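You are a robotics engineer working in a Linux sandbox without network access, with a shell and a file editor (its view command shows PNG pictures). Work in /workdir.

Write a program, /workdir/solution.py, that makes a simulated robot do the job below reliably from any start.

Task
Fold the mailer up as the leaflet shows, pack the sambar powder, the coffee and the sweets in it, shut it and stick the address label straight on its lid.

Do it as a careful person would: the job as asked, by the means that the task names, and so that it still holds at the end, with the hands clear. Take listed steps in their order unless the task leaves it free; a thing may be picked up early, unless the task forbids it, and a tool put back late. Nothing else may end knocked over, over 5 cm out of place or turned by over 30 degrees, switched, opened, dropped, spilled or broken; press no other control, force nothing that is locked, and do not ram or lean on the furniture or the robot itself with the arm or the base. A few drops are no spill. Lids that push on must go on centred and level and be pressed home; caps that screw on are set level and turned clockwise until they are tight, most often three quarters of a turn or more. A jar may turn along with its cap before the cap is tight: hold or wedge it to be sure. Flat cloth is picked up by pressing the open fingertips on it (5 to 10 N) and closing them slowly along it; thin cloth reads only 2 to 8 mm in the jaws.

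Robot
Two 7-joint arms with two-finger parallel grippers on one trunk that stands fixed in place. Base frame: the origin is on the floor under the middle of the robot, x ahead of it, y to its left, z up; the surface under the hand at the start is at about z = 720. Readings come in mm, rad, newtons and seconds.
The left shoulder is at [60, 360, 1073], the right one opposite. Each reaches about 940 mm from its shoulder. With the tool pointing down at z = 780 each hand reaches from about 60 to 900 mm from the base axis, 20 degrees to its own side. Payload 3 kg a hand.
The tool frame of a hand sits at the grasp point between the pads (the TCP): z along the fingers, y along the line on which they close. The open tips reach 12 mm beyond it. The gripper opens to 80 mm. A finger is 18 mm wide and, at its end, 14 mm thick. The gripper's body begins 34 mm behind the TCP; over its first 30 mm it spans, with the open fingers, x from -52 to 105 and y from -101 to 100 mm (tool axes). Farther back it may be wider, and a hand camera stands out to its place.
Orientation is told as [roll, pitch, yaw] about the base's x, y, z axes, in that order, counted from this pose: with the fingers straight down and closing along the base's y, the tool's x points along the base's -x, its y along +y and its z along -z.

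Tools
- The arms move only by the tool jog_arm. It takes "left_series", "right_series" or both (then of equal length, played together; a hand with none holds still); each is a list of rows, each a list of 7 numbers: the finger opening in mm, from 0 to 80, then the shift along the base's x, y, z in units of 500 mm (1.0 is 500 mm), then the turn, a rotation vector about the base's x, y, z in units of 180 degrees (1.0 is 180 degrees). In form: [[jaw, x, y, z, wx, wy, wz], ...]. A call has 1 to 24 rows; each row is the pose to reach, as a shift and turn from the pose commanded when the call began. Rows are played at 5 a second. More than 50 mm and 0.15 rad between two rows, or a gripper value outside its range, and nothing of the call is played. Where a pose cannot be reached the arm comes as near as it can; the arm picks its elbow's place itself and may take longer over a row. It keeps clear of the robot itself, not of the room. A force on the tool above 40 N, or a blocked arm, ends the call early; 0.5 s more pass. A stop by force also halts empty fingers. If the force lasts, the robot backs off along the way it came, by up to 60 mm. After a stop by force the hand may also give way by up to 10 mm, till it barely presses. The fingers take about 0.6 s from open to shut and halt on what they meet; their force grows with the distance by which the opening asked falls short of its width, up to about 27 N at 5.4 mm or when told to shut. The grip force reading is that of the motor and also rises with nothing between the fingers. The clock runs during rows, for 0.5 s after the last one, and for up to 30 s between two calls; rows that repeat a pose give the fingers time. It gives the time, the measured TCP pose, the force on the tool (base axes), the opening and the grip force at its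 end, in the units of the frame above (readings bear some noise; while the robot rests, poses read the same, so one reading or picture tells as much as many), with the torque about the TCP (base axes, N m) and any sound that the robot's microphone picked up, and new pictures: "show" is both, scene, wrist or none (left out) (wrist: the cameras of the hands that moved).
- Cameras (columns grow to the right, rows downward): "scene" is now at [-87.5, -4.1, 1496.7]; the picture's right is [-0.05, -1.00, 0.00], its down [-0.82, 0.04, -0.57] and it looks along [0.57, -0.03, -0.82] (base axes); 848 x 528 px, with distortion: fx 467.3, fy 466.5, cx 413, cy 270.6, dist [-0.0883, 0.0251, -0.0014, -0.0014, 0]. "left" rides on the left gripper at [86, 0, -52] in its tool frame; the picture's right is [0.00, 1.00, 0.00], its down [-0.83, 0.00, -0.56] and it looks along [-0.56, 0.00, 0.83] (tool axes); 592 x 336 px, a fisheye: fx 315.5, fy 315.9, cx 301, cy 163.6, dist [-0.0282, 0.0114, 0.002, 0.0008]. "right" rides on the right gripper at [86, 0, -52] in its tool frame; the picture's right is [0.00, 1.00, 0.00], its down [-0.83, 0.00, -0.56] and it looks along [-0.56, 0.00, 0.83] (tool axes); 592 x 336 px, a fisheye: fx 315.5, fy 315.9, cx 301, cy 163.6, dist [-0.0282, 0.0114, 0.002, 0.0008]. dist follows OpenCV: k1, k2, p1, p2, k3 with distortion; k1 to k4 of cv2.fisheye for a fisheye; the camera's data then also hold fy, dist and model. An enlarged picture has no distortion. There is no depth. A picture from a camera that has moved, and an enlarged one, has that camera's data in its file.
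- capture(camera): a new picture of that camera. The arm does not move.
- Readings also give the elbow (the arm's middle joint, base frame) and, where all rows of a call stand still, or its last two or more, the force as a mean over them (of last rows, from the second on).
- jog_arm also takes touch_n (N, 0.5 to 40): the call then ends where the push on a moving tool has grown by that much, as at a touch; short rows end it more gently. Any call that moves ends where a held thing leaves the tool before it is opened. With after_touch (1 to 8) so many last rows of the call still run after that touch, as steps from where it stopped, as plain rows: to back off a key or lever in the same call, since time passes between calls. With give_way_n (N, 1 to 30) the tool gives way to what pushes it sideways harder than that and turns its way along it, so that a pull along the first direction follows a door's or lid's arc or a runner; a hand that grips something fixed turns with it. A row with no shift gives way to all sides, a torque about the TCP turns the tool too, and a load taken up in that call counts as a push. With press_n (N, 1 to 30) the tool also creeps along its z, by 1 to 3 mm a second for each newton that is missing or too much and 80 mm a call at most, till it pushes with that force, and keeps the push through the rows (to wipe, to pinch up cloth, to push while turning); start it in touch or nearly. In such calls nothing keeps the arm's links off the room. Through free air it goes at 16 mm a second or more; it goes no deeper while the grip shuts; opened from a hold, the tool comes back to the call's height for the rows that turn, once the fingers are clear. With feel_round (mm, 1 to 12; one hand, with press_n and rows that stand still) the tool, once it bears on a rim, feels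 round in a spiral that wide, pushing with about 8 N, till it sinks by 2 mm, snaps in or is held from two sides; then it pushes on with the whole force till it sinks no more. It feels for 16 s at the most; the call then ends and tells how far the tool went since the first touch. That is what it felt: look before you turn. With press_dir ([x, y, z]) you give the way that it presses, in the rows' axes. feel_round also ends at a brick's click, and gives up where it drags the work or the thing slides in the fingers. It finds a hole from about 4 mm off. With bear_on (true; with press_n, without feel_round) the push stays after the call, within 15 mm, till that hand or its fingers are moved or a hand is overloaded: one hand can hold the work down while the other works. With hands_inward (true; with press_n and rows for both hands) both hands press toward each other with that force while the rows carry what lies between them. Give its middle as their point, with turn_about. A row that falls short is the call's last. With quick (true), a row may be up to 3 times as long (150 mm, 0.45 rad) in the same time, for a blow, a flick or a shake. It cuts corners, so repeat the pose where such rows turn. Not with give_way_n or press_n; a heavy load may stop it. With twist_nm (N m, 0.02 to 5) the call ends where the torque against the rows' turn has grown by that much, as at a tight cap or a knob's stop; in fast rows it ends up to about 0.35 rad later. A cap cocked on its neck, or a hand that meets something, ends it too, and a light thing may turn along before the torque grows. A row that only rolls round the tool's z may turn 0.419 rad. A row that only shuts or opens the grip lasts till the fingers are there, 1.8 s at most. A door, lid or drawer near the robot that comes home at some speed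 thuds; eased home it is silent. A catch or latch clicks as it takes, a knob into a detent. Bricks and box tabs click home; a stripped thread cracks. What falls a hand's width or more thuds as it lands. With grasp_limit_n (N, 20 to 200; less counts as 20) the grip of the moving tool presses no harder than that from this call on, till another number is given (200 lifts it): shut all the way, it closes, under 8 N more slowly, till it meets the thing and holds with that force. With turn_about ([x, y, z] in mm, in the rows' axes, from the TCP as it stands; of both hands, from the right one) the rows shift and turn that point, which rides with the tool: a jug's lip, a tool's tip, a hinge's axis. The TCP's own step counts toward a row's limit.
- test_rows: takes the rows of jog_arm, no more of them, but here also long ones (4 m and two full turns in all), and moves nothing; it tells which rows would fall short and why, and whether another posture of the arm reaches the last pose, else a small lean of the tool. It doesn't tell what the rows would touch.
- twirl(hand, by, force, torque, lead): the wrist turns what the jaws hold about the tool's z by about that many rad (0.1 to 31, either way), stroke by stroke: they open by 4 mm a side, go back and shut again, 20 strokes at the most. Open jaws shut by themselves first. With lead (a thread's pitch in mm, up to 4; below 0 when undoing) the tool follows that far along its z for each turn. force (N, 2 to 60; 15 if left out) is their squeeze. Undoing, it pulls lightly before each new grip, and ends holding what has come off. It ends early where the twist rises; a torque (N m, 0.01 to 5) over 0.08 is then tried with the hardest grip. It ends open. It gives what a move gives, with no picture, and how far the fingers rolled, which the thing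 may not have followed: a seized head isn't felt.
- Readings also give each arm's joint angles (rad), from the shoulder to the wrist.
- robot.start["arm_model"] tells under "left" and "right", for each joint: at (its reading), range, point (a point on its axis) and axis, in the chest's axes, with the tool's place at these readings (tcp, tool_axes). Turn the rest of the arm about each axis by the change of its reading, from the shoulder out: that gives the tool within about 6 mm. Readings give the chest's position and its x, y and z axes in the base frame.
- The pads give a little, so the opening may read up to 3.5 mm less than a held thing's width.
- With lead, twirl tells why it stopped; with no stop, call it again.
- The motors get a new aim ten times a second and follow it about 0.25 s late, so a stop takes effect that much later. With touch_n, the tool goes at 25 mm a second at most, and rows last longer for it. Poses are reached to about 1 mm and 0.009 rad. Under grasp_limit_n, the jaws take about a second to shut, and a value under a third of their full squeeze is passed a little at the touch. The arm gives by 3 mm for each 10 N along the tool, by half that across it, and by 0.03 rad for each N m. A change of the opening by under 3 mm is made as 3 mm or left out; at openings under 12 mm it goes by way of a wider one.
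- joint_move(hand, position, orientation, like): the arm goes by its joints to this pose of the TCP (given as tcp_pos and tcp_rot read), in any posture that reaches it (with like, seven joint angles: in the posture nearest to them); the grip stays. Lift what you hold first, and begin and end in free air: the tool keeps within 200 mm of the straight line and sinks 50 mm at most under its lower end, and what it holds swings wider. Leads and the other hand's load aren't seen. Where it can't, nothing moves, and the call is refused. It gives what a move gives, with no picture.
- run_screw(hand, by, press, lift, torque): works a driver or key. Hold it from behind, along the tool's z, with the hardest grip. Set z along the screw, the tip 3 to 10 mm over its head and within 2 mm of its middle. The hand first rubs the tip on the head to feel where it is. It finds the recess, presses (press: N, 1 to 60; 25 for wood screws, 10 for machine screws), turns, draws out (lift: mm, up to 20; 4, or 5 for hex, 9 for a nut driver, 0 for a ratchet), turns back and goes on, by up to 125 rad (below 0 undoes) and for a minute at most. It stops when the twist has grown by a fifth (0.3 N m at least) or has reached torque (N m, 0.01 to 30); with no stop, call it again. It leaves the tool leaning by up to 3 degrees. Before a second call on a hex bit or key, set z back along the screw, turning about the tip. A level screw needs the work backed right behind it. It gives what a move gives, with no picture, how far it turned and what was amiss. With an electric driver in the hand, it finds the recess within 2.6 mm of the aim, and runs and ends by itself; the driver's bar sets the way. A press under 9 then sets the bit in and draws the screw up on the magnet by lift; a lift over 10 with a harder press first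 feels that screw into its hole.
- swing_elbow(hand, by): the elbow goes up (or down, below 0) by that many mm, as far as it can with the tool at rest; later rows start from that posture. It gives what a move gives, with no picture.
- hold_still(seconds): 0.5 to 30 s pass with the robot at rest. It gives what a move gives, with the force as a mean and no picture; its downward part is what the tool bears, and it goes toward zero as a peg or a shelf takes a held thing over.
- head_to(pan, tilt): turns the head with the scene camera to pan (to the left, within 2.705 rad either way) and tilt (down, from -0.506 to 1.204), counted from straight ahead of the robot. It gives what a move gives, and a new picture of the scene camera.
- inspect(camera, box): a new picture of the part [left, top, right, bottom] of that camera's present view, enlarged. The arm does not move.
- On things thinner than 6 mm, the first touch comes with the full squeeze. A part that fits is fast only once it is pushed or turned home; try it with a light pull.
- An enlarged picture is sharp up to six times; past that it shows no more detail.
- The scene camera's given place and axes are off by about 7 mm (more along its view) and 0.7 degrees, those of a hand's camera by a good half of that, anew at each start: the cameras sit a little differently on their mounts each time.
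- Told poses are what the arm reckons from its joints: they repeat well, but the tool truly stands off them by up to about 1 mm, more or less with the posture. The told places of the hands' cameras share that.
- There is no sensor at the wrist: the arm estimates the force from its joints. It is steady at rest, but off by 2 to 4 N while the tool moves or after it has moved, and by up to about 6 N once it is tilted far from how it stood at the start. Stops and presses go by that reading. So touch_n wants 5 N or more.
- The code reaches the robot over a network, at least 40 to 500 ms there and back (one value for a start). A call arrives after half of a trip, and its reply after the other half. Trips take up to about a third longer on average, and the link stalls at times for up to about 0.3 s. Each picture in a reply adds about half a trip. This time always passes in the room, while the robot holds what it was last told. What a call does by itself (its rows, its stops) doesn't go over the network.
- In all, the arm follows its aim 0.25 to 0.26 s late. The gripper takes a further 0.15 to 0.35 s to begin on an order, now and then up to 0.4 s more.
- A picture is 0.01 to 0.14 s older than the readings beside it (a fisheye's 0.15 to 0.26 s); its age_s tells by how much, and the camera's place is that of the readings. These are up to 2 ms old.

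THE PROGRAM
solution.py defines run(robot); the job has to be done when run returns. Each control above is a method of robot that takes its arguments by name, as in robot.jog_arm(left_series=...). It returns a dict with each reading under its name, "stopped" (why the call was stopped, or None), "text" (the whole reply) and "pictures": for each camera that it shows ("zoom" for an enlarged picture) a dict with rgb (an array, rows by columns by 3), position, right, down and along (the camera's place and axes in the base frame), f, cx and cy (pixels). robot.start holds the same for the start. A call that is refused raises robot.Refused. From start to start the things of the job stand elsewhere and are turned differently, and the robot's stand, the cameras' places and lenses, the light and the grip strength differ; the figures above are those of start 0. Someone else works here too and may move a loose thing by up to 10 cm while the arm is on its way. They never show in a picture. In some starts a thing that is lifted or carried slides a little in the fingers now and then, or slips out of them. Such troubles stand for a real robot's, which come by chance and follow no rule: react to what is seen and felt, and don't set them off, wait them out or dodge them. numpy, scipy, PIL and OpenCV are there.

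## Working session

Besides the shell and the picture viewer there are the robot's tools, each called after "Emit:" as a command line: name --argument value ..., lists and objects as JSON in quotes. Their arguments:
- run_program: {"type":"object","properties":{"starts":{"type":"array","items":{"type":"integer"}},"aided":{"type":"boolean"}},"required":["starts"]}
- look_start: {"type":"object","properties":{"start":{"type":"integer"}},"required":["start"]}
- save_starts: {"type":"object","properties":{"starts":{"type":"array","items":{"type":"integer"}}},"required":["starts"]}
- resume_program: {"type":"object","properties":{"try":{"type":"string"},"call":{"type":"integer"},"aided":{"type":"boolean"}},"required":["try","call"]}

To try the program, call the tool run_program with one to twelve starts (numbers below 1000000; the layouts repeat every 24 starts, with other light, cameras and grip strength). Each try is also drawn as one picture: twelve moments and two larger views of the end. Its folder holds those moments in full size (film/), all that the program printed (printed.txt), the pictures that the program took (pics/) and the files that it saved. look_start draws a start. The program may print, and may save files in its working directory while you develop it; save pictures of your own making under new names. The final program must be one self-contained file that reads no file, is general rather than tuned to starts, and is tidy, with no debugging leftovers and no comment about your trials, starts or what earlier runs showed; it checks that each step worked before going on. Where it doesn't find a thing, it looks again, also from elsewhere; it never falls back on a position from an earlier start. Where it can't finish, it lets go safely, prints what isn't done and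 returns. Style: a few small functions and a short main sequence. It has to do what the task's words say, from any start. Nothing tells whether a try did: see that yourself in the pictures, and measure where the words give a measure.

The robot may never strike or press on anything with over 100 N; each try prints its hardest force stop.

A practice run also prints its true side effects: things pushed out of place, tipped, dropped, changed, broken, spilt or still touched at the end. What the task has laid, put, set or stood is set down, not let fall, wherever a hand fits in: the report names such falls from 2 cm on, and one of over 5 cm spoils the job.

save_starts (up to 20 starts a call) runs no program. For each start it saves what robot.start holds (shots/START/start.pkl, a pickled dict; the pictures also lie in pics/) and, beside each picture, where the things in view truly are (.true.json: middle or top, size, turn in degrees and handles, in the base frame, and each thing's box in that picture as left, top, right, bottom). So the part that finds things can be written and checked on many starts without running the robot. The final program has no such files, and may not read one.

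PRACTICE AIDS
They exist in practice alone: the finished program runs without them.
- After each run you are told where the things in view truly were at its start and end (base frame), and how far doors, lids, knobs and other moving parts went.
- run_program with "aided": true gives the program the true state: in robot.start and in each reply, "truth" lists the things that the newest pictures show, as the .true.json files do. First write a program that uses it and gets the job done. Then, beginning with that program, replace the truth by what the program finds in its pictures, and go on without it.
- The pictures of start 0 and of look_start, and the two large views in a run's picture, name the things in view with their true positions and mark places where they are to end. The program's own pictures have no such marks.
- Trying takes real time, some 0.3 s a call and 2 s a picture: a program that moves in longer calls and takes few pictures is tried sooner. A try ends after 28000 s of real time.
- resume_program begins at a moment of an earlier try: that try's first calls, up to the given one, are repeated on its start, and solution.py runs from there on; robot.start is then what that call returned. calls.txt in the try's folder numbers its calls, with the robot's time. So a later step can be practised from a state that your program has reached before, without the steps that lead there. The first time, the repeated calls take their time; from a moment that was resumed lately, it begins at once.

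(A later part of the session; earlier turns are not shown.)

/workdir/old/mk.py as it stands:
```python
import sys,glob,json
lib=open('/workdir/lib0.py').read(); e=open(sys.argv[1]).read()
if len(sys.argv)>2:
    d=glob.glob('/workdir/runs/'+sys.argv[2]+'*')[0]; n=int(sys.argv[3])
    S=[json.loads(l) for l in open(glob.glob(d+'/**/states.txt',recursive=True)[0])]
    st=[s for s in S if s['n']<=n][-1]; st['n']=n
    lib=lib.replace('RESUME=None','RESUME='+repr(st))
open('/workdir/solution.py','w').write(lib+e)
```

```bash
cd /workdir && cat p3_steps.py p4_pack.py p5_label.py
```

```text
# ---------------------------------------------------------------- holding and moving the mailer

def hover(F, u=230, v=-30, z=170):
    return F.way((u, v, z), attitude(0, 22))


def pressing(F, u, v, R, jaw, depth):
    """Waypoints that set the fingertips down on the flat card and press."""
    tool = foremost(R, -Z, jaw)
    return [F.way((u, v, z), R, jaw, step, tool) for z, step in ((130, FAST), (30, 25), (7, 8), (3 - depth, CREEP))]


def lift_off(arms, hand, by=110):
    return [arms.raised(hand, 12, 4), arms.raised(hand, by)]


def carried(way, start, goal):
    """Waypoints that take a hand along while the mailer's frame goes from start to goal."""
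    point, R = start.local(way.p), start.axes.T @ way.R
    scale = np.array([1, 1, 4])
    return [Frame(*pose / scale).way(point, R, way.jaw, tool=(0, 0, 0))
            for pose in between([start.pose * scale, goal.pose * scale], 12)]


def drag(arms, M, goal):
    """Slides the flat blank under the fingertips of both hands."""
    arms.move_both({hand: pressing(M.of(hand), 125, 0, attitude(25 * SIDE[hand]), 0, 4) for hand in SIDE})
    arms.move_both({hand: carried(arms.at[hand], M, goal) for hand in SIDE})
    arms.move_both({hand: lift_off(arms, hand) + [hover(goal.of(hand))] for hand in SIDE})


def hold_front(arms, M, hand, u=55, lean=15):
    """Pinches the front wall upright and bears on it a little."""
    F, R = M.of(hand), attitude(90, lean)
    arms.move(hand, [F.way((190, -125, 130), R, 50), F.way((u + lean, -125, 100), R, 50), F.way((u + lean, -60, 85), R, 50, 25), F.way((u, -57, 39), R, 50, BRISK)]
              + [F.way((u, -54.5, 39), R, jaw) for jaw in (30, 15, 0, 0)] + [F.way((u, -54.5, 36), R, 0, CREEP)])
    if not 1.5 < arms.gap(hand) < 5:
        raise Trouble('the front wall is not in the jaws')


def carry(arms, hand, M, goal):
    """Slides the mailer by its pinched front wall."""
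    arms.move(hand, [arms.raised(hand, 3, CREEP)])
    arms.move(hand, carried(arms.at[hand], M, goal))
    arms.move(hand, [arms.raised(hand, -3, CREEP)])


def let_go(arms, M, hand):
    F = M.of(hand)
    arms.move(hand, arms.jaws(hand, 45, 45))
    up = arms.raised(hand, 50, 25)
    arms.move(hand, [up, up._replace(p=up.p - 70 * F.axes[:, 1]), F.way((190, -125, 130), attitude(90, 10)), hover(F)])


def tipping(F, way, angles):
    """Waypoints that tip the held mailer onto the flap on the holder's side."""
    pivot = F.world((165, 0, 0))
    turns = [rot(F.axes[:, 1], F.side * angle) for angle in angles]
    return [Way(pivot + R @ (way.p - pivot) + min(angle, 4) * Z, R @ way.R, 0, FAST) for R, angle in zip(turns, angles)]


# ---------------------------------------------------------------- folding

def pry_front(arms, M):
    """Lifts the front wall by the friction of a fingertip's corner on its edge."""
    F, R = M.of('right'), attitude(-25, 0, 2)
    tool = foremost(R, Y)

    def at(angle, reach, z, step):
        c, s = arc(angle)
        return F.way((40, -54 + min(3, angle / 10) - reach * c - 1.8 * s, 1.5 + z + reach * s - 1.8 * c), R, 0, step, tool)

    arms.move('right', [at(0, 76, 90, FAST), at(0, 76, 25, 25), at(0, 76, 6, 8), at(0, 74, 1.5, CREEP), at(0, 62.5, 1.5, CREEP),
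                        at(0, 62.5, -1.2, CREEP), at(0, 62.5, -1.2, CREEP)])
    arms.move('right', [at(a, np.interp(a, [20, 50], [62.5, 64]), 0, SLOW) for a in [1, 2, *range(4, 68, 3)]])
    arms.move('right', [at(67, 76, 0, 4), at(67, 95, 0, BRISK), at(15, 100, 0, FAST)])


def crease_front(arms, M):
    F = M.of('right')

    def at(angle, reach, step=BRISK):
        c, s = arc(angle)
        R = attitude(0, 0, -np.interp(angle, [90, 135], [20, 28]))
        return F.way((50, -54 - reach * c - 1.5 * s, 1.5 + reach * s - 1.5 * c), R, 0, step, (-9, 0, TIP))

    arms.move('right', [at(10, 92), at(10, 72)] + [at(*key) for key in between([(10, 72), (40, 50), (60, 50)], 5)]
              + [at(a, 50) for a in (70, 80, 90, 100, 110, 120, 128, 133, 136, 138, 140)])
    arms.wait(8)
    arms.move('right', [at(a, 50) for a in range(123, 50, -12)] + [at(55, 120, FAST), hover(F)])


def behind_back(angle, reach, u):
    """A point on the outside of the back wall or of the lid in line with it."""
    c, s = arc(angle)
    return np.array([u, 54 + reach * c + 1.5 * s, 1.5 + reach * s - 1.5 * c])


def fork(M, angle, reach, u, follow, swing, lean, step=FAST):
    """The open right hand round the side of the tuck flap, one finger behind it."""
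    return M.way(behind_back(angle, reach, u), rot(X, follow) @ rot(Z, swing) @ attitude(0, lean), 80, step, (0, -40, TIP))


def lift_back(arms, M):
    """Tips the held blank to get a finger under the tuck flap, and lifts lid and back wall off the table by it."""
    L, grip = M.of('left'), arms.at['left']
    arms.move_both({'left': tipping(L, grip, range(3, 16, 3)), 'right': [fork(M, 40, 230, 190, 0, 0, 30)]})
    arms.move('right', [fork(M, 20, 210, 165, 0, 0, 55), fork(M, 9, 202, 140, 0, 0, 55, 20), fork(M, 9, 202, 54, 0, 0, 55, BRISK)])
    arms.move('left', tipping(L, grip, (12, 9, 6, 4, 2, 1)))
    arms.move('left', arms.jaws('left', 45, 45))
    arms.move('left', [arms.raised('left', 70, 25)] + pressing(L, 40, -20, attitude(0, 15, 8), 40, 7))
    keys = [(9, 202, 54, 0, 0, 55), (15, 204, 54, 8, 8, 64), (40, 210, 53, 36, 32, 78), (65, 211, 50, 62, 50, 88), (75, 211, 50, 70, 52, 90)]
    arms.move('right', [fork(M, *key) for key in between(keys, 7)])
    arms.wait(1)
    arms.move('right', [fork(M, *key) for key in between([keys[-1], (38, 211, 50, 36, 36, 80)], 8)])
    arms.move('left', lift_off(arms, 'left'))


def swing_back(arms, M):
    keys = [(38, 211, 50, 36, 36, 80), (65, 211, 45, 62, 58, 88), (85, 211, 40, 80, 72, 90), (120, 208, 35, 80, 75, 90)]
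    arms.move('right', [fork(M, *key) for key in between(keys, 7)])
    arms.wait(3)
    arms.move('right', [fork(M, a, 210, 35, 80, 75, 90) for a in range(112, 50, -8)] + [fork(M, 56, 265, 35, 70, 75, 90, 25)])


def crease_back(arms, M):
    F = M.of('right')

    def at(angle, reach, lean, step=FAST):
        return F.way(behind_back(angle, reach, 15), attitude(90, 5, lean), 0, step, (0, THICK, TIP))

    arms.move('right', arms.jaws('right', 40, 0) + [at(55, 262, 25), at(53, 210, 25, 20)] + [at(a, 206, 25 + (a - 55) / 7) for a in range(55, 128, 8)]
              + [at(130, 85, 35, 20), at(134, 64, 32, 10), at(148, 64, 26, 2.5)])
    arms.wait(10)
    arms.move('right', [at(134, 64, 32, 10), at(130, 85, 35, 20)] + [at(a, 206, 25 + (a - 55) / 7, 30) for a in range(124, 70, -8)]
              + [at(74, 280, 20), F.way((230, 60, 290), attitude(90)), F.way((280, 0, 250), attitude(90))])


def push_back_ear(arms, M, hand):
    F = M.of(hand)

    def at(angle, reach, z, turn, out, behind, jaw, step=BRISK):
        c, s = arc(angle)
        return F.way((90 + reach * c + 1.5 * s, 57 - reach * s + 1.5 * c, z), rot(Z, -turn) @ attitude(90, out, behind),
                     jaw, step, (-9, -jaw / 2, TIP))

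    keys = [(-20, 38, 35, -12, 36, -3, 80), (0, 36, 35, -8, 37, 0, 78), (25, 36, 38, 25, 37, 7, 60), (50, 37, 40, 43, 34, 15, 58),
            (65, 36, 41, 58, 31, 15, 55), (90, 30, 41, 78, 26, 15, 50), (100, 29, 41, 82, 24, 14, 48),
            (120, 31, 41, 86, 24, 12, 46), (140, 35, 41, 88, 24, 12, 44), (158, 42, 41, 88, 24, 12, 44)]
    arms.move(hand, [at(-10, 120, 130, -12, 30, -3, 80, FAST), at(-16, 62, 58, -12, 36, -3, 80, 25)] + [at(*key) for key in between(keys, 10)])
    arms.wait(4)
    arms.move(hand, [at(a, r, 41, 88, 20, 12, 44) for a, r in ((140, 38), (120, 35), (95, 32), (70, 35))] + [at(70, 55, 100, 90, 10, 12, 44, 25), hover(F)])


def push_front_ear(arms, M, hand):
    F = M.of(hand)

    def at(u, v, z=30, step=BRISK):
        return F.way((u, v, z), attitude(0, 12), 0, step)

    arms.move(hand, [at(138, -94, 100, FAST), at(138, -94), at(138, -48), at(126, -18), at(98, -14), at(68, -24, step=8)])
    arms.wait(4)
    arms.move(hand, [at(98, -18), at(122, -20), at(126, -20, 105, 25), hover(F)])


def square_back(arms, M, hand):
    """Pushes the back wall upright, so that its ear lies low enough for the wall to roll over it."""
    F = M.of(hand)

    def at(angle, reach, step=20):
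        return F.way(behind_back(angle, reach, 45), attitude(0, 0, 15), 0, step, (9, 0, TIP))

    arms.move(hand, [F.way((230, 20, 280), UPRIGHT), at(66, 285, FAST), at(66, 208), at(97, 208, 10)])
    arms.wait(3)
    arms.move(hand, [at(78, 208, 8), at(78, 275), F.way((230, 20, 280), UPRIGHT), hover(F)])


def raise_side(arms, M, hand):
    F, holder = M.of(hand), OTHER[hand]

    def under(angle, reach, lean, jaw, step=20):
        c, s = arc(angle)
        return F.way((93 + reach * c + 1.5 * s, -14, 1.5 + reach * s - 1.5 * c), attitude(0, lean), jaw, step, (0, -jaw / 2, TIP))

    grip = arms.at[holder]
    arms.move_both({holder: tipping(M.of(holder), grip, (2, 4, 6, 8)), hand: [under(35, 195, 20, 70, FAST)]})
    arms.move(hand, [under(8, 160, 28, 70), under(9.5, 135, 28, 70, 8), under(13, 133, 28, 70, 8)])
    arms.move_both({holder: tipping(M.of(holder), grip, (6, 4, 2, 1, 0)), hand: [under(20, 130, 25, 70, 4)]})
    keys = [(20, 130, 25, 70), (50, 122, 15, 60), (75, 118, 8, 45), (94, 118, 0, 45)]
    arms.move(hand, [under(*key) for key in between(keys, 7)])
    arms.wait(3)
    arms.move(hand, [under(a, 122, 8, 60) for a in range(85, 34, -10)] + [under(38, 175, 10, 60), F.way((215, -14, 150), attitude(0, 25))])


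def roll_side(arms, M, hand):
    F = M.of(hand)

    def at(u, z, lean, jaw, step=10):
        return F.way((u, -12, z), attitude(0, lean), jaw, step, (0, jaw / 2, TIP))

    arms.move(hand, [at(215, 92, 25, 0, 20), at(182, 92, 25, 0), at(145, 108, 18, 0), at(110, 112, 8, 20), at(86, 106, 0, 60), at(68, 90, 0, 70)])
    arms.move(hand, [at(62, 70, 0, 70, SLOW), at(62, 52, 0, 60, SLOW)]
              + [at(*key) for key in between([(62, 52, 0, 60), (62, 48, 0, 36), (68, 36, 0, 29), (72, 28, 0, 25)], 4)])
    arms.move(hand, [at(79, 28, 0, 16)] + [at(88.5, 28, 0, 0)] * 4)
    arms.move(hand, [at(89.5, 21, 0, 0, CREEP)] + [at(89.5 - lean / 6, 21, lean, 0) for lean in (-2, -4, -6, -7)])
    arms.move(hand, arms.jaws(hand, 13, 13, 13) + [at(83, 21, 0, 13)])
    arms.move(hand, arms.jaws(hand, 40, 40) + [at(69.5, 34, 0, 40, 4), at(69.5, 110, 0, 40, 25), hover(F)])


# ---------------------------------------------------------------- packing and shutting

def pick(arms, C):
    """Takes a carton by the upper part of its long sides."""
    R = attitude(0, 0, -5)
    arms.move('left', [C.way((0, 0, 90), R, 72), C.way((0, 0, 40), R, 72, 25), C.way((0, 0, 18), R, 72, 8)])
    arms.move('left', arms.jaws('left', 52, 0), grasp_limit_n=20)
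    arms.move('left', [arms.raised('left', 30, 8)])


def put(arms, M, u):
    """Sets the carton in the box. The hand is wider than the box, so it leans away from the near wall."""
    R, z = rot(Y, -17 * np.sign(u)) @ attitude(0, 0, -5), 19 if u else 29
    arms.move('left', [arms.raised('left', 55, 20), M.way((-280, -30, 110), attitude(0, 0, -5), 0, 25), M.way((u, -25, 110), R, 0, 25), M.way((u, 1, 95), R, 0, BRISK),
                       M.way((0.9 * u, 1, z + 14), R, 0, BRISK), M.way((u, 1, z), R, 0, 3)])
    arms.move('left', arms.jaws('left', 48, 48))
    arms.move('left', [M.way((0.95 * u, 1, z + 22), R, 48, 4), M.way((0.9 * u, -15, 120), R, 48, 25), M.way((-280, -30, 130), UPRIGHT, 72)])


def fold_wing(arms, M, hand):
    """Pushes the wing round with one finger and squeezes it against the lid, which the other finger backs."""
    F = M.of(hand)

    def at(u, v, jaw=36, z=130, step=10):
        return F.way((u, v, z), attitude(-90, 75), jaw, step, (0, -jaw / 2, TIP))

    arms.move(hand, [F.way((260, 20, 200), attitude(-90, 40), 36), at(175, 82, z=150, step=FAST), at(122, 82, step=20),
                     at(122, 45), at(108, 29), at(90, 26), at(49, 26)])
    arms.move(hand, [at(49, 56.5 - jaw, jaw) for jaw in (30, 24, 19, 16, 16)])
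    arms.wait(6)
    arms.move(hand, [at(49, 33, 24), at(49, 26), at(110, 26), at(170, 10, z=160, step=FAST), hover(F, 270)])


def on_lid(shut, along, deep):
    """A point so far along the lid and so far inside it, with the lid swung forward from upright by shut."""
    c, s = arc(shut)
    return np.array([0, 55 - along * s - deep * c, 69.8 + along * c - deep * s])


def on_tuck(shut, fold, reach, outside=0.0):
    c, s = arc(fold)
    return on_lid(shut, 104.5 + reach * c + outside * s, reach * s - outside * c)


def crease_tuck(arms, M):
    def at(fold, shut, u=56, jaw=0, step=BRISK):
        return M.way(on_tuck(shut, fold, 31) + u * X, rot(X, fold + shut) @ attitude(-90, 80), jaw, step)

    arms.move('right', [M.way((260, 20, 230), attitude(-90, 40), 50), at(0, 1, 120, 50, FAST)] + [at(0, 1, jaw=jaw) for jaw in (50, 25, 0, 0)])
    arms.move('right', [at(*key) for key in between([(0, 1), (15, 7), (68, 9)], 5)])
    arms.wait(5)
    arms.move('right', [at(*key) for key in between([(68, 9), (36, 2)], 6)] + [at(36, 2, jaw=25)] * 2 + [at(36, 2, 130, 25)])


def shut_lid(arms, M):
    def cage(shut, fold, jaw=None, step=BRISK):
        rear, front = on_lid(shut, 46, -1.5), on_tuck(shut, 111, 42, 1.5)
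        lean = np.degrees(np.arctan2(front[2] - rear[2], rear[1] - front[1]))
        jaw = jaw or np.linalg.norm(front - rear)
        return M.way(on_tuck(shut, fold, 42, 1.5), attitude(90, 0, lean), jaw, step, (0, jaw / 2, TIP))

    def push(shut, along, lean, above=0.0, step=SLOW):
        return M.way(on_lid(shut, along, -1.5 - above), attitude(90, 0, lean), 80, step, (0, -40, TIP))

    first = cage(2, 25, 80)
    arms.move('right', [M.way((220, 40, 280), attitude(0, 30), 80), first._replace(p=first.p + 120 * Z), first] + [cage(*key, 80) for key in between([(2, 25), (4, 70), (8, 111)], 6)])
    arms.move('right', [cage(8, 111, jaw) for jaw in (74, 68, 63, None, None)])
    for a, b in ((8, 24), (24, 44), (44, 52), (52, 64)):
        arms.move('right', [cage(shut, 111) for shut in range(a, b + 1, 2)])
    arms.move('right', [push(64, 46, 0), push(64, 46, 0)] + [push(shut, 46, 8) for shut in range(66, 91, 3)])
    arms.wait(8)
    arms.move('right', [push(90, 46, 8, 15, 2), push(90, 46, 8, 100, 25), hover(M)])


# ---------------------------------------------------------------- the label

def label_grip(F, u, v, z, jaw=0, step=SLOW, slope=45):
    """The right hand from the side, its jaws sloping up toward the front; the point is the lower pad's top corner."""
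    return F.way((u, v, z), rot(X, 90 - slope) @ attitude(-90, 70), jaw, step, (9, -jaw / 2, TIP))


def peel_label(arms, A):
    """Lifts the label's free end with one finger, shuts the other on it and peels it off the feeder."""
    arms.move('right', [label_grip(A, 60, -32, 200, 60, FAST), label_grip(A, 52, -32, 66, 60, 25), label_grip(A, 11, -32, 66, 60, 8),
                        label_grip(A, 11, -30, 90, 60, 3)])
    arms.move('right', [label_grip(A, 11, -30, 90, jaw) for jaw in (52, 44, 36, 28, 20, 13, 6, 0, 0, 0)])
    arms.move('right', [label_grip(A, 11, -27, 112, step=3), label_grip(A, 11, -14, 134, step=3), label_grip(A, 11, 0, 190, step=8)])


def dab(A, u, v):
    """Waypoints that press the label down with the left fingertips."""
    R = attitude(-90, -20)
    return [A.way((u, v, z), R, 0, step, foremost(R, -Z)) for z, step in ((76, BRISK), (67, CREEP), (67, CREEP), (67, CREEP), (76, SLOW))]


def stick_label(arms, A):
    arms.move('right', [label_grip(A, 11, -6, 190, step=25), label_grip(A, 11, -6, 140, step=10)])
    arms.move('right', [label_grip(A, 11, v, z, 0, 3, slope) for v, z, slope in ((-6, 130, 45), (-15, 118, 52), (-14, 110, 66), (-12, 106, 76))])
    arms.move('left', [A.way((-60, 28, 130), attitude(-90, -20))] + dab(A, -10, 28)[:-1])
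    arms.move('right', [label_grip(A, 11, -12, 106, 13, SLOW, 76)] * 2 + [label_grip(A, 11, -62, 100, 60, 3, 76)])
    arms.move('right', [label_grip(A, 160, -65, 160, 50, 25, 76)])
    arms.move('left', dab(A, -10, 28)[-1:] + [way for v in (28, 12, -4, -20, -30) for way in dab(A, 0, v)])
    arms.move('left', [arms.raised('left', 60, 20), hover(A.of('left'))])
```

```bash
cd /workdir && cat p6_plan.py dev.py mk.py m4.py fake.py lg
```

```text
# ---------------------------------------------------------------- finding room on the table

MAP = Frame(550, 0, -90), 0, (750, 400), 5
AREAS = {                                                        # rectangles in the mailer's frame: u from, to, v from, to
    'base': [(-90, 90, -60, 60)], 'left': [(-240, -100, -60, 60)], 'right': [(100, 240, -60, 60)],
    'flat': [(-140, 140, -100, 200), (-80, 80, 210, 290)],
    'at the back': [(100, 300, 210, 310), (0, 200, 330, 330)], 'at the left': [(-280, -200, -60, 60)],
    'at the right': [(160, 360, -120, 120)], 'all round': [(-220, 200, -100, 100)]}


def survey(arms, eyes):
    """Finds the blank, and learns from several views of it how the cameras sit and where the table is free."""
    everywhere = HOME, eyes.folds, (204, 402), range(-180, 180, 4)
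    middle = HOME.moved(-0.6 * search_mailer(eyes.scene, *everywhere).pose[1], 0)
    arms.move_both({hand: [middle.of(hand).way((280, 0, 260), attitude(40), 80)] for hand in SIDE})
    arms.unwind('right', arms.at['right'])
    eyes.scene = eyes.view('scene')
    eyes.M = search_mailer(eyes.scene, *everywhere)
    views, middle = eyes.views(), Frame(*eyes.M.moved(0, 50).pose[:2], -90)
    for point, yaw in (((130, 40, 120), 115), ((190, -40, 170), 80), ((150, -10, 130), -10)):
        arms.move_both({hand: [middle.of(hand).way(point, attitude(yaw), 80)] for hand in SIDE})
        arms.wait(0.5)
        views += [eyes.view(hand) for hand in SIDE]
    eyes.M = fit_mailer(views, eyes.M, eyes.folds, reaches=(25, 14))[0]
    eyes.M = fit_mailer(views, eyes.M, eyes.folds, cameras=eyes.cameras.values())[0]
    if min(clearness([view], eyes.M, eyes.folds).mean() for view in views) < 0.45:
        raise Trouble('the views of the blank do not agree')
    eyes.room = room_on_table(views + [eyes.scene], eyes.M)


def room_on_table(views, M):
    """A map of how far each spot is from anything but bare table and the blank."""
    spots = level_grid(*MAP)
    free = np.isfinite(cast(M, panel_poses({}), views[0].eye, spots)[0])
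    for view in views:
        wood = np.float32((np.abs(view.colours) < (0.35, 0.7, 0.22)).all(2))
        steep = np.linalg.norm(spots - view.eye, axis=2) < 2 * (view.eye[2] - TABLE)
        free |= (view.from_above(wood, *MAP) > 0.9) & steep
    free = ndimage.median_filter(free, 5)
    return np.float32(ndimage.distance_transform_edt(free) - ndimage.distance_transform_edt(~free)) * MAP[3]


def crowding(room, poses, areas, margin):
    """For each pose of the mailer, by how much things reach into the margin round some rectangles of its frame."""
    spots = np.concatenate([(np.arange(u0, u1 + 1, 20)[:, None] + 1j * np.arange(v0, v1 + 1, 20)).ravel()
                            for name in areas for u0, u1, v0, v1 in AREAS[name]])
    spots = (poses[:, :2] @ [1, 1j])[:, None] + spots * np.exp(1j * np.radians(poses[:, 2:]))
    cells = (MAP[0].local(np.dstack([spots.real, spots.imag, spots.real]))[..., :2] + MAP[2]) / MAP[3]
    return np.linalg.norm(np.clip(margin - sample(room, cells), 0, None) * (spots.real > 310), axis=1)


def best_place(eyes, mailer, hands):
    """The pose near HOME that leaves room for the mailer and the hands, and that the mailer can be slid to."""
    now = eyes.M.pose
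    poses = np.vstack([now, np.mgrid[410:521:10, -250:251:10, -115:-64:5].reshape(3, -1).T])
    cost = crowding(eyes.room, poses, mailer + hands, 25) + np.sum(((poses - HOME.pose) / (20, 50, 4)) ** 2, 1)
    cost += sum(crowding(eyes.room, now + part * (poses - now), mailer, 10) for part in (0.2, 0.4, 0.6, 0.8)) / 2
    return Frame(*poses[np.argmin(cost + 3 * (poses != now).any(1))])


# ================================================================ development harness
import json, time, sys
_print=print
RESUME=None
PREC=0
LOG=open('log.txt','w')
def log(*a): print(*a,file=LOG,flush=True)
class Spy:
    def __init__(s,robot):
        s._r=robot; s.start=robot.start; s.Refused=robot.Refused; s.n=RESUME['n'] if RESUME else 0; s.truth={}; s.when={}; s.arms=None; s.fresh=[]; s.extra=lambda:None
        s.note(robot.start)
    def note(s,r):
        s.fresh=r.get('truth') or []
        for t in s.fresh: s.truth[t['name']]=t; s.when[t['name']]=s.n
    def save(s):
        if s.arms:
            st={h:[w.p.tolist(),w.R.tolist(),float(w.jaw)] for h,w in s.arms.at.items()}; st['n']=s.n
            st['q']={h:list(s.arms.reply[h+'_joint angles']) for h in SIDE}; st['elbow']={h:list(s.arms.reply[h+'_elbow']) for h in SIDE}
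            st['extra']=s.extra()
            with open('states.txt','a') as f: print(json.dumps(st),file=f)
    def __getattr__(s,name):
        def call(**kw):
            s.save(); r=getattr(s._r,name)(**kw); s.n+=1; s.note(r)
            std=('stopped in','stops so far','t:','left_','right_','left joints','right joints','chest','head')
            extra=[l for l in r['text'].split('\n') if l.strip() and not l.startswith(std)]
            if r.get('stopped'): log(f'  [{s.n}] STOP',str(r['stopped'])[:110])
            if extra and name not in('capture','inspect','head_to'): log(f'  [{s.n}] ||',' / '.join(extra).replace('hand out of reach, approached as far as the arm can','SHORT')[:220])
            if s.fresh and r.get('pictures'):
                with open('truth.txt','a') as f: print(json.dumps({'n':s.n,'truth':s.fresh}),file=f)
            return r
        return call
def short(n): return ''.join(w[0] for w in n.split()[1:]).upper() if len(n.split())>2 and 'tuck' not in n else n.split()[1]
def report(arms,M,tag,things):
    o=f"[{arms.robot.n}] {tag} t={arms.reply['t']:.0f}"; fm=lambda a,n=0:' '.join(f'{x:.{n}f}' for x in a)
    for h in('left','right'):
        q=arms.reply[h+'_joint angles']
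        o+=f" |{h[0]} F({fm(M.axes.T@arms.force(h))}) g{arms.gap(h):.1f}"+(f" q5={q[4]:.1f} q6={q[5]:.1f}" if abs(q[4])>1.6 or q[5]<0.1 else '')
    o+=' | '+' '.join(sorted(f"{short(t['name'])}={t['now']:.{PREC}f}" for t in things.values() if 'now' in t and abs(t['now'])>1.6))
    t=things.get('mailer')
    if t: o+=f" M({fm(t['centre'])} {t['yaw']:.0f}"+(f" tilt {t['tilt']})" if t['tilt'] else ')')
    log(o)
def pname(n):
    n=n.replace('mailer ','')
    return {'front wall':'front','back wall':'back','tuck flap':'tuck'}.get(n,n.replace('lid wing','wing').replace('wall top','top').replace('side wall','outer').replace(' wall',''))
def ab(n): return ''.join(w[0] for w in n.split()).upper() if ' ' in n else n[0]
class DevEyes(Eyes):
    quality=0; shown={}
    def tell(s,tag):
        a=s.arms; T=s.robot.truth; new={n for n,k in s.robot.when.items() if k>s.robot.n-3}
        o=f"[{s.robot.n}] {tag} t={a.reply['t']:.0f} Q{s.quality:.2f} M({' '.join(f'{x:.0f}' for x in s.M.pose)})"
        if 'mailer' in new:
            t=T['mailer']; d=s.M.local(t['centre']); e=(t['yaw']-s.M.pose[2]+180)%360-180
            if max(abs(d[0]),abs(d[1]),1.3*abs(e))>1.05: o+=f" ERR({d[0]:.1f} {d[1]:.1f} {e:.1f})"
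            if t['tilt']>1: o+=f" TILT{t['tilt']}"
        tf={pname(n):T[n]['now'] for n in new if 'now' in T[n]}
        for n,v in s.folds.items():
            bad=n in tf and abs(tf[n]-v)>6
            if bad or abs(v-s.shown.get(n,0))>2.5: o+=f" {ab(n)}={v:.0f}"+(f"/{tf[n]:.0f}" if bad else ''); s.shown[n]=v
        for h in SIDE:
            q=a.reply[h+'_joint angles']
            if abs(q[4])>2.2 or q[1]<-0.4: o+=f" {h[0]}q2={q[1]:.1f},q5={q[4]:.1f}"
        log(o)
    def look(s,*a,**k):
        tag=sys._getframe(1).f_code.co_name
        if tag=='expect': tag=sys._getframe(2).f_code.co_name
        try: return Eyes.look(s,*a,**k)
        finally: s.tell(tag)
    def peek(s,M,tag,u=0,v=0,half=100,cams=()):
        s.zoom(M.world((u,v,40)),half); T={t['name']:t for t in s.robot.fresh}
        for c in cams:
            s.robot.capture(camera=c); T.update({t['name']:t for t in s.robot.fresh})
        report(s.arms,M,tag,T); return T
    def state(s):
        if s.room is not None: np.save('room.npy',s.room)
        return {'M':s.M.pose.tolist(),'folds':{k:float(v) for k,v in s.folds.items()},'loose':sorted(s.loose),'cams':{k:(c.error.tolist(),None if c.wood is None else c.wood.tolist()) for k,c in s.cameras.items()}}
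def run(robot):
    spy=Spy(robot); arms=spy.arms=Arms(spy)
    if RESUME:
        for h in SIDE: arms.at[h]=Way(np.array(RESUME[h][0]),np.array(RESUME[h][1]),RESUME[h][2],FAST)
    eyes=DevEyes(spy); eyes.arms=arms
    if RESUME:
        x=RESUME['extra']; eyes.M=Frame(*x['M']); eyes.folds=x['folds']; eyes.loose=set(x['loose']); eyes.shown=dict(x['folds'])
        for k,(e,w) in x['cams'].items(): eyes.cameras[k].error=np.array(e); eyes.cameras[k].wood=np.float32(w)
        import zlib,base64; eyes.room=np.frombuffer(zlib.decompress(base64.b64decode(RESUME['room'])),np.int8).reshape(161,301).astype(np.float32)
    spy.extra=eyes.state
    globals()['print']=lambda *a,**k: _print(*a,**k) if k else log(f'  [{spy.n}] >>',*a)
    try: main(arms,eyes)
    except Trouble as e: log('TROUBLE',str(e)[:100])
    spy.save()
def trace(arms,eyes,M,every=3,u=0,v=0,half=80,cams=()):
    """makes every move stop and peek each few rows"""
    play=arms.play
    def slow(rows,options):
        n=len(next(iter(rows.values()))); k=min(n,every)
        r=play({h:w[:k] for h,w in rows.items()},options)
        h=list(rows)[-1]; w=arms.at[h]
        eyes.peek(M,f"{h[0]}{M.local(w.p+TIP*w.R[:,2]).round().astype(int)}",u,v,half,cams)
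        return k if r==24 else r
    arms.play=slow
def untrace(arms): del arms.play
import sys,glob,json
src=''.join(open(f).read() for f in sorted(glob.glob('/workdir/p[0-8]_*.py')))+open('/workdir/dev.py').read()+open(sys.argv[1]).read()
if len(sys.argv)>2:
    d=glob.glob('/workdir/runs/'+sys.argv[2]+'*')[0]; n=int(sys.argv[3])
    S=[json.loads(l) for l in open(d+'/states.txt')]
    st=[s for s in S if s['n']<=n][-1]; st['n']=n
    import numpy as np,zlib,base64; st['room']=base64.b64encode(zlib.compress(np.load(d+'/room.npy').clip(-100,100).astype(np.int8).tobytes())).decode()
    src=src.replace('RESUME=None','RESUME='+repr(st))
open('/workdir/solution.py','w').write(src)
def main(arms,eyes):
    survey(arms,eyes); eyes.tell('survey')
"""dry run of solution.py: checks row limits, sums time"""
import pickle,json,sys,os,numpy as np
os.makedirs('/tmp/fake',exist_ok=True); os.chdir('/tmp/fake')
G={}; exec(open('/workdir/solution.py').read(),G)
from scipy.spatial.transform import Rotation
class R:
    class Refused(Exception): pass
    def __init__(s):
        s.start=pickle.load(open('/workdir/shots/5/start.pkl','rb')); s.start['truth']=json.load(open('/workdir/shots/5/pics/000_scene.true.json'))['things']; s.r=dict(s.start); s.r['text']='a click'[:0]; s.t=0
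    def out(s): s.r=dict(s.r); s.r['t']=s.t; return s.r
    def jog_arm(s,**kw):
        n=0
        for h in('left','right'):
            if h+'_series' in kw:
                A=np.array([[0]*7]+kw[h+'_series']); n=len(A)-1; assert n<=24
                assert np.linalg.norm(np.diff(A[:,1:4],axis=0),axis=1).max()*500<=50
                Q=Rotation.from_rotvec(A[:,4:]*np.pi); assert (Q[1:]*Q[:-1].inv()).magnitude().max()<=0.15
                s.r[h+'_finger_gap']=max(2.7,A[-1,0])
        s.t+=n*0.2+0.7; return s.out()
    def hold_still(s,seconds): s.t+=seconds; return s.out()
    def capture(s,**kw): s.t+=0.2; return s.out()
    inspect=joint_move=head_to=swing_elbow=capture
r=R(); G['run'](r); print('time',round(r.t)); print(open('log.txt').read()[-200:])
#!/bin/bash
n=${1:-$(ls /workdir/runs | tail -1 | cut -c1-3)}
for d in /workdir/runs/$n*; do echo "== $(basename $d)"; cat $d/log.txt; grep -A8 Traceback $d/printed.txt; done
```

```bash
cd /workdir && cat m1.py; echo ------; cat m2.py; echo -----; cat m3.py; echo ----; cat vis.py; echo ----; cat mv.py; echo ---; cat foot.py; ls old old/s5; ls runs | tail -30; ./lg 069
```

```text
def main(arms,eyes,M):
    home=Frame(450,0,-90)
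    arms.move_both({h:[hover(home.of(h),330,0,260)] for h in SIDE})
    M=eyes.mailer(M,'start')
    goal=Frame(470,M.pose[1],-100)
    drag(arms,M,goal); M=eyes.mailer(goal,'dragged')
    fold_front(arms,eyes,M); M=eyes.mailer(M,'FRONT')
    fold_back(arms,eyes,M); M=eyes.mailer(M,'BACK')
------
def main(arms,eyes,M):
    r=arms.robot
    r.capture(camera='right'); t=r.truth['address label']
    A=Frame(*t['centre'][:2],t['yaw'])
    arms.move('left',[M.way((-150,0,150),attitude(-90,-15),80)])
    peel_label(arms,eyes,A)
    stick_label(arms,eyes,Frame(*M.world((20,2,0))[:2],M.pose[2])); eyes.peek(M,'end',half=40,cams=['left'])
-----
def main(arms,eyes,M):
    r=arms.robot
    home=Frame(470,M.pose[1]*0.6,-90)
    arms.move_both({h:[home.of(h).way((280,0,260),attitude(40),80)] for h in SIDE})
    arms.unwind('right',arms.at['right'])
    log(arms.reply['t'],arms.reply['left_elbow'],arms.reply['right_elbow'],arms.reply['left_joint angles'],arms.reply['right_joint angles'])
    for c in('scene','left','right'): r.capture(camera=c)
    eyes.peek(M,'zoom',v=60,half=110)
    N=Frame(*M.world((0,50,0))[:2],-90)
    for p,R in(((190,-40,170),attitude(80)),((150,-10,130),attitude(-10)),((130,40,120),attitude(115))):
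        arms.move_both({h:[N.of(h).way(p,R,80)]*3 for h in SIDE})
        for c in SIDE: r.capture(camera=c)
        log(arms.reply['t'],arms.reply['left_elbow'],arms.reply['right_elbow'])
----
import glob,json,time
from tools import load
from PIL import Image
for f in sorted(glob.glob('/workdir/p[0-8]_*.py')): exec(open(f).read())
def outlines(M, folds):
    poses = panel_poses(folds)
    return [M.world(np.insert(np.array(panel[3], float), 2, 1.5, 1) @ poses[name][0].T + poses[name][1]) for name, panel in PANELS.items()]
def cams(): return {'scene':Camera((7,0.7)),'left':Camera((4,0.4)),'right':Camera((4,0.4))}
def view(C,p): return View(C[p.split('_')[-1][:-4].replace('zoom','scene')],load(p))
def draw(v,M,folds,e=None,s=1.0):
    im=cv2.resize(v.picture['rgb'],None,fx=s,fy=s,interpolation=cv2.INTER_CUBIC)
    for o in outlines(M,folds): cv2.polylines(im,[np.int32(np.clip((v.project(o)+.5)*s-.5,-5000,5000)*16)],True,(0,255,255),1,cv2.LINE_AA,4)
    if e is not None:
        for p in e.pixels[e.clearness>0.3]: cv2.circle(im,tuple(np.int32(((p+.5)*s-.5)*16)),20,(255,0,255),-1,cv2.LINE_AA,4)
    return im
def show(ims,c=3,w=600,h=350,out='v/a.png'):
    ims=[cv2.resize(i,(w,h),interpolation=cv2.INTER_AREA) for i in ims]; ims+=[np.zeros_like(ims[0])]*(-len(ims)%c)
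    Image.fromarray(np.vstack([np.hstack(ims[i:i+c]) for i in range(0,len(ims),c)])).save(out)
np.set_printoptions(precision=2,suppress=True,linewidth=200)
def pname(n):
    n=n.replace('mailer ','')
    return {'front wall':'front','back wall':'back','tuck flap':'tuck'}.get(n,n.replace('lid wing','wing').replace('wall top','top').replace('side wall','outer').replace(' wall',''))
def groups(run):
    """pictures taken in a row, with their truth"""
    P=[p for p in sorted(glob.glob(run+'/pics/*.png'))]; T=[json.loads(l) for l in open(run+'/truth.txt')]
    P=P[len(P)-len(T):]; G=[]; last=-9
    for p,t in zip(P,T):
        if t['n']!=last+1: G.append(([],{}))
        last=t['n']; G[-1][0].append(p); G[-1][1].update({x['name']:x for x in t['truth']})
    return G
def tfolds(T): return {pname(n):t['now'] for n,t in T.items() if 'now' in t}
def tframe(T,n='mailer'): return Frame(*T[n]['centre'][:2],T[n]['yaw'])
def state(run):
    x=[json.loads(l) for l in open(run+'/states.txt')][-1]['extra']; C=cams()
    for k,(e,w) in x['cams'].items(): C[k].error=np.array(e); C[k].wood=np.float32(w)
    return C,x
def alltruth(run): return {x['name']:x for l in open(run+'/truth.txt') for x in json.loads(l)['truth']}
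----
import sys
from tools import *
import argparse
a=argparse.ArgumentParser(); a.add_argument('sel',nargs='*'); a.add_argument('-r'); a.add_argument('-c',type=int,default=3); a.add_argument('-w',type=int,default=560); a.add_argument('-o',default='v/a.png'); a.add_argument('-f',action='store_true')
a.add_argument('-n',type=int); a=a.parse_args()
r=glob.glob('/workdir/runs/'+a.r+'*')[0] if a.r else lastrun()
P=sorted(glob.glob(r+('/film/*.png' if a.f else '/pics/*.png')))
if not a.f: P=[p for p in P if not os.path.basename(p).startswith('000')]
if a.n: P=P[-a.n:]
if a.sel:
    Q=[]
    for s in a.sel:
        if ':' in s:
            lo,hi=[int(x) if x else None for x in s.split(':')]; Q+=P[lo:hi]
        else: Q+=[p for p in P if s in os.path.basename(p)]
    P=Q
print(r,[os.path.basename(p) for p in P]); montage(P,a.o,min(a.c,len(P)),a.w)
---
from chk import *
for f in('p2_vision.py','p3_steps.py','p4_pack.py','p5_label.py'): exec(open(f).read())
M=Frame(470,0,-90)
HP=[np.stack(np.meshgrid(*[np.linspace(a,b,int((b-a)/12)+2) for a,b in zip(lo,hi)]),-1).reshape(-1,3) for B in BOX.values() for lo,hi in B]
HP+=[np.array([(r*np.cos(a),r*np.sin(a),z) for z in range(-100,-291,-15) for r in[55 if z<-150 else 44] for a in np.linspace(0,6.28,20)]),np.array([(0,y,z) for y in(-50,0,50) for z in(12,-20)])]
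HP=np.vstack(HP)
class A(Arms):
    def __init__(s): s.at={h:hover(M.of(h)) for h in SIDE}; s.P=[]; s.heard='click'; s.reply={'left_elbow':[0,0,0]}
    def gap(s,h): return 2.7
    def wait(s,t): pass
    def play(s,rows,o):
        for h,W in rows.items():
            s.P+=[M.local(HP@w.R.T+w.p) for w in W]; s.at[h]=W[-1]
        return 24
class E:
    def peek(s,*a,**k): pass
    def mailer(s,*a,**k): return M
e=E(); ims=[]
for name,fn in [('drag',lambda a:drag(a,M,M)),('back',lambda a:(hold_front(a,M,'left',30,5),lift_back(a,M),a.move('left',pressing(M.of('left'),196,0,attitude(90,10),70,9)),swing_back(a,M),crease_back(a,M))),('ears',lambda a:(hold_front(a,M,'left'),push_back_ear(a,M,'right'),push_front_ear(a,M,'right'))),('side',lambda a:(hold_front(a,M,'left'),raise_side(a,M,'right'),roll_side(a,M,'right'))),('shut',lambda a:(fold_wing(a,M,'right'),crease_tuck(a,M),shut_lid(a,M))),('label',lambda a:stick_label(a,M.moved(20,0)))]:
    a=A(); fn(a); P=np.vstack(a.P); im=np.full((450,450,3),255,np.uint8)
    for z,c in((260,(230,230,230)),(90,(150,200,255)),(36,(255,120,120))):
        q=P[P[:,2]<z]; q=np.clip(np.c_[225+q[:,0]/2,270-q[:,1]/2].astype(int),1,447)
        for dx in(-1,0,1):
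            for dy in(-1,0,1): im[q[:,1]+dy,q[:,0]+dx]=c
    for k in range(-400,501,100):
        cv2.line(im,(225+k//2,0),(225+k//2,449),(120,120,120),1); cv2.line(im,(0,270-k//2),(449,270-k//2),(120,120,120),1)
        cv2.putText(im,str(k),(226+k//2,445),0,0.35,(0,0,0)); cv2.putText(im,str(k),(0,268-k//2),0,0.35,(0,0,0))
    for v in PANELS.values(): cv2.polylines(im,[np.array([(225+u/2,270-w/2) for u,w in v[3]],np.int32)],True,(0,0,0))
    cv2.putText(im,name,(40,15),0,0.6,(0,0,0)); ims.append(im)
cv2.imwrite('v/b.png',np.vstack([np.hstack(ims[:3]),np.hstack(ims[3:])])[...,::-1])
old:
e.py
e1.py
e10.py
e11.py
e12.py
e13.py
e14.py
e15.py
e16.py
e17.py
e18.py
e19.py
e2.py
e20.py
e21.py
e22.py
e23.py
e24.py
e25.py
e3.py
e4.py
e5.py
e6.py
e7.py
e8.py
e9.py
lib0.py
mk.py
s5
x0.py
x1.py
x2.py
x3.py

old/s5:
p3_steps.py
p4_pack.py
p5_label.py
054_start5
055_start5
056_start5
057_start5
058_start5
059_start5
060_start5
061_start5
062_start5
063_start5
064_start5
065_start5
066_start5
067_start5
068_start0
068_start2
068_start3
068_start9
069_start24
069_start25
069_start26
069_start27
069_start28
069_start29
069_start30
069_start31
069_start32
069_start33
069_start34
069_start35
== 069_start24
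[20] survey t=21 Q0.88 M(494 -84 -129)
== 069_start25
[20] survey t=22 Q0.90 M(436 -113 -79)
== 069_start26
[20] survey t=22 Q0.85 M(482 63 -83)
== 069_start27
[20] survey t=21 Q0.84 M(375 193 -89)
== 069_start28
[20] survey t=25 Q0.77 M(425 -131 -53)
== 069_start29
[20] survey t=22 Q0.81 M(489 -22 -83)
== 069_start30
[20] survey t=22 Q0.75 M(501 95 -117)
== 069_start31
[20] survey t=21 Q0.91 M(389 -28 -115)
== 069_start32
[20] survey t=26 Q0.85 M(456 125 -134)
== 069_start33
[20] survey t=22 Q0.72 M(429 29 -124)
== 069_start34
[20] survey t=24 Q0.82 M(479 59 -159)
== 069_start35
[20] survey t=23 Q0.85 M(465 82 -70)
```

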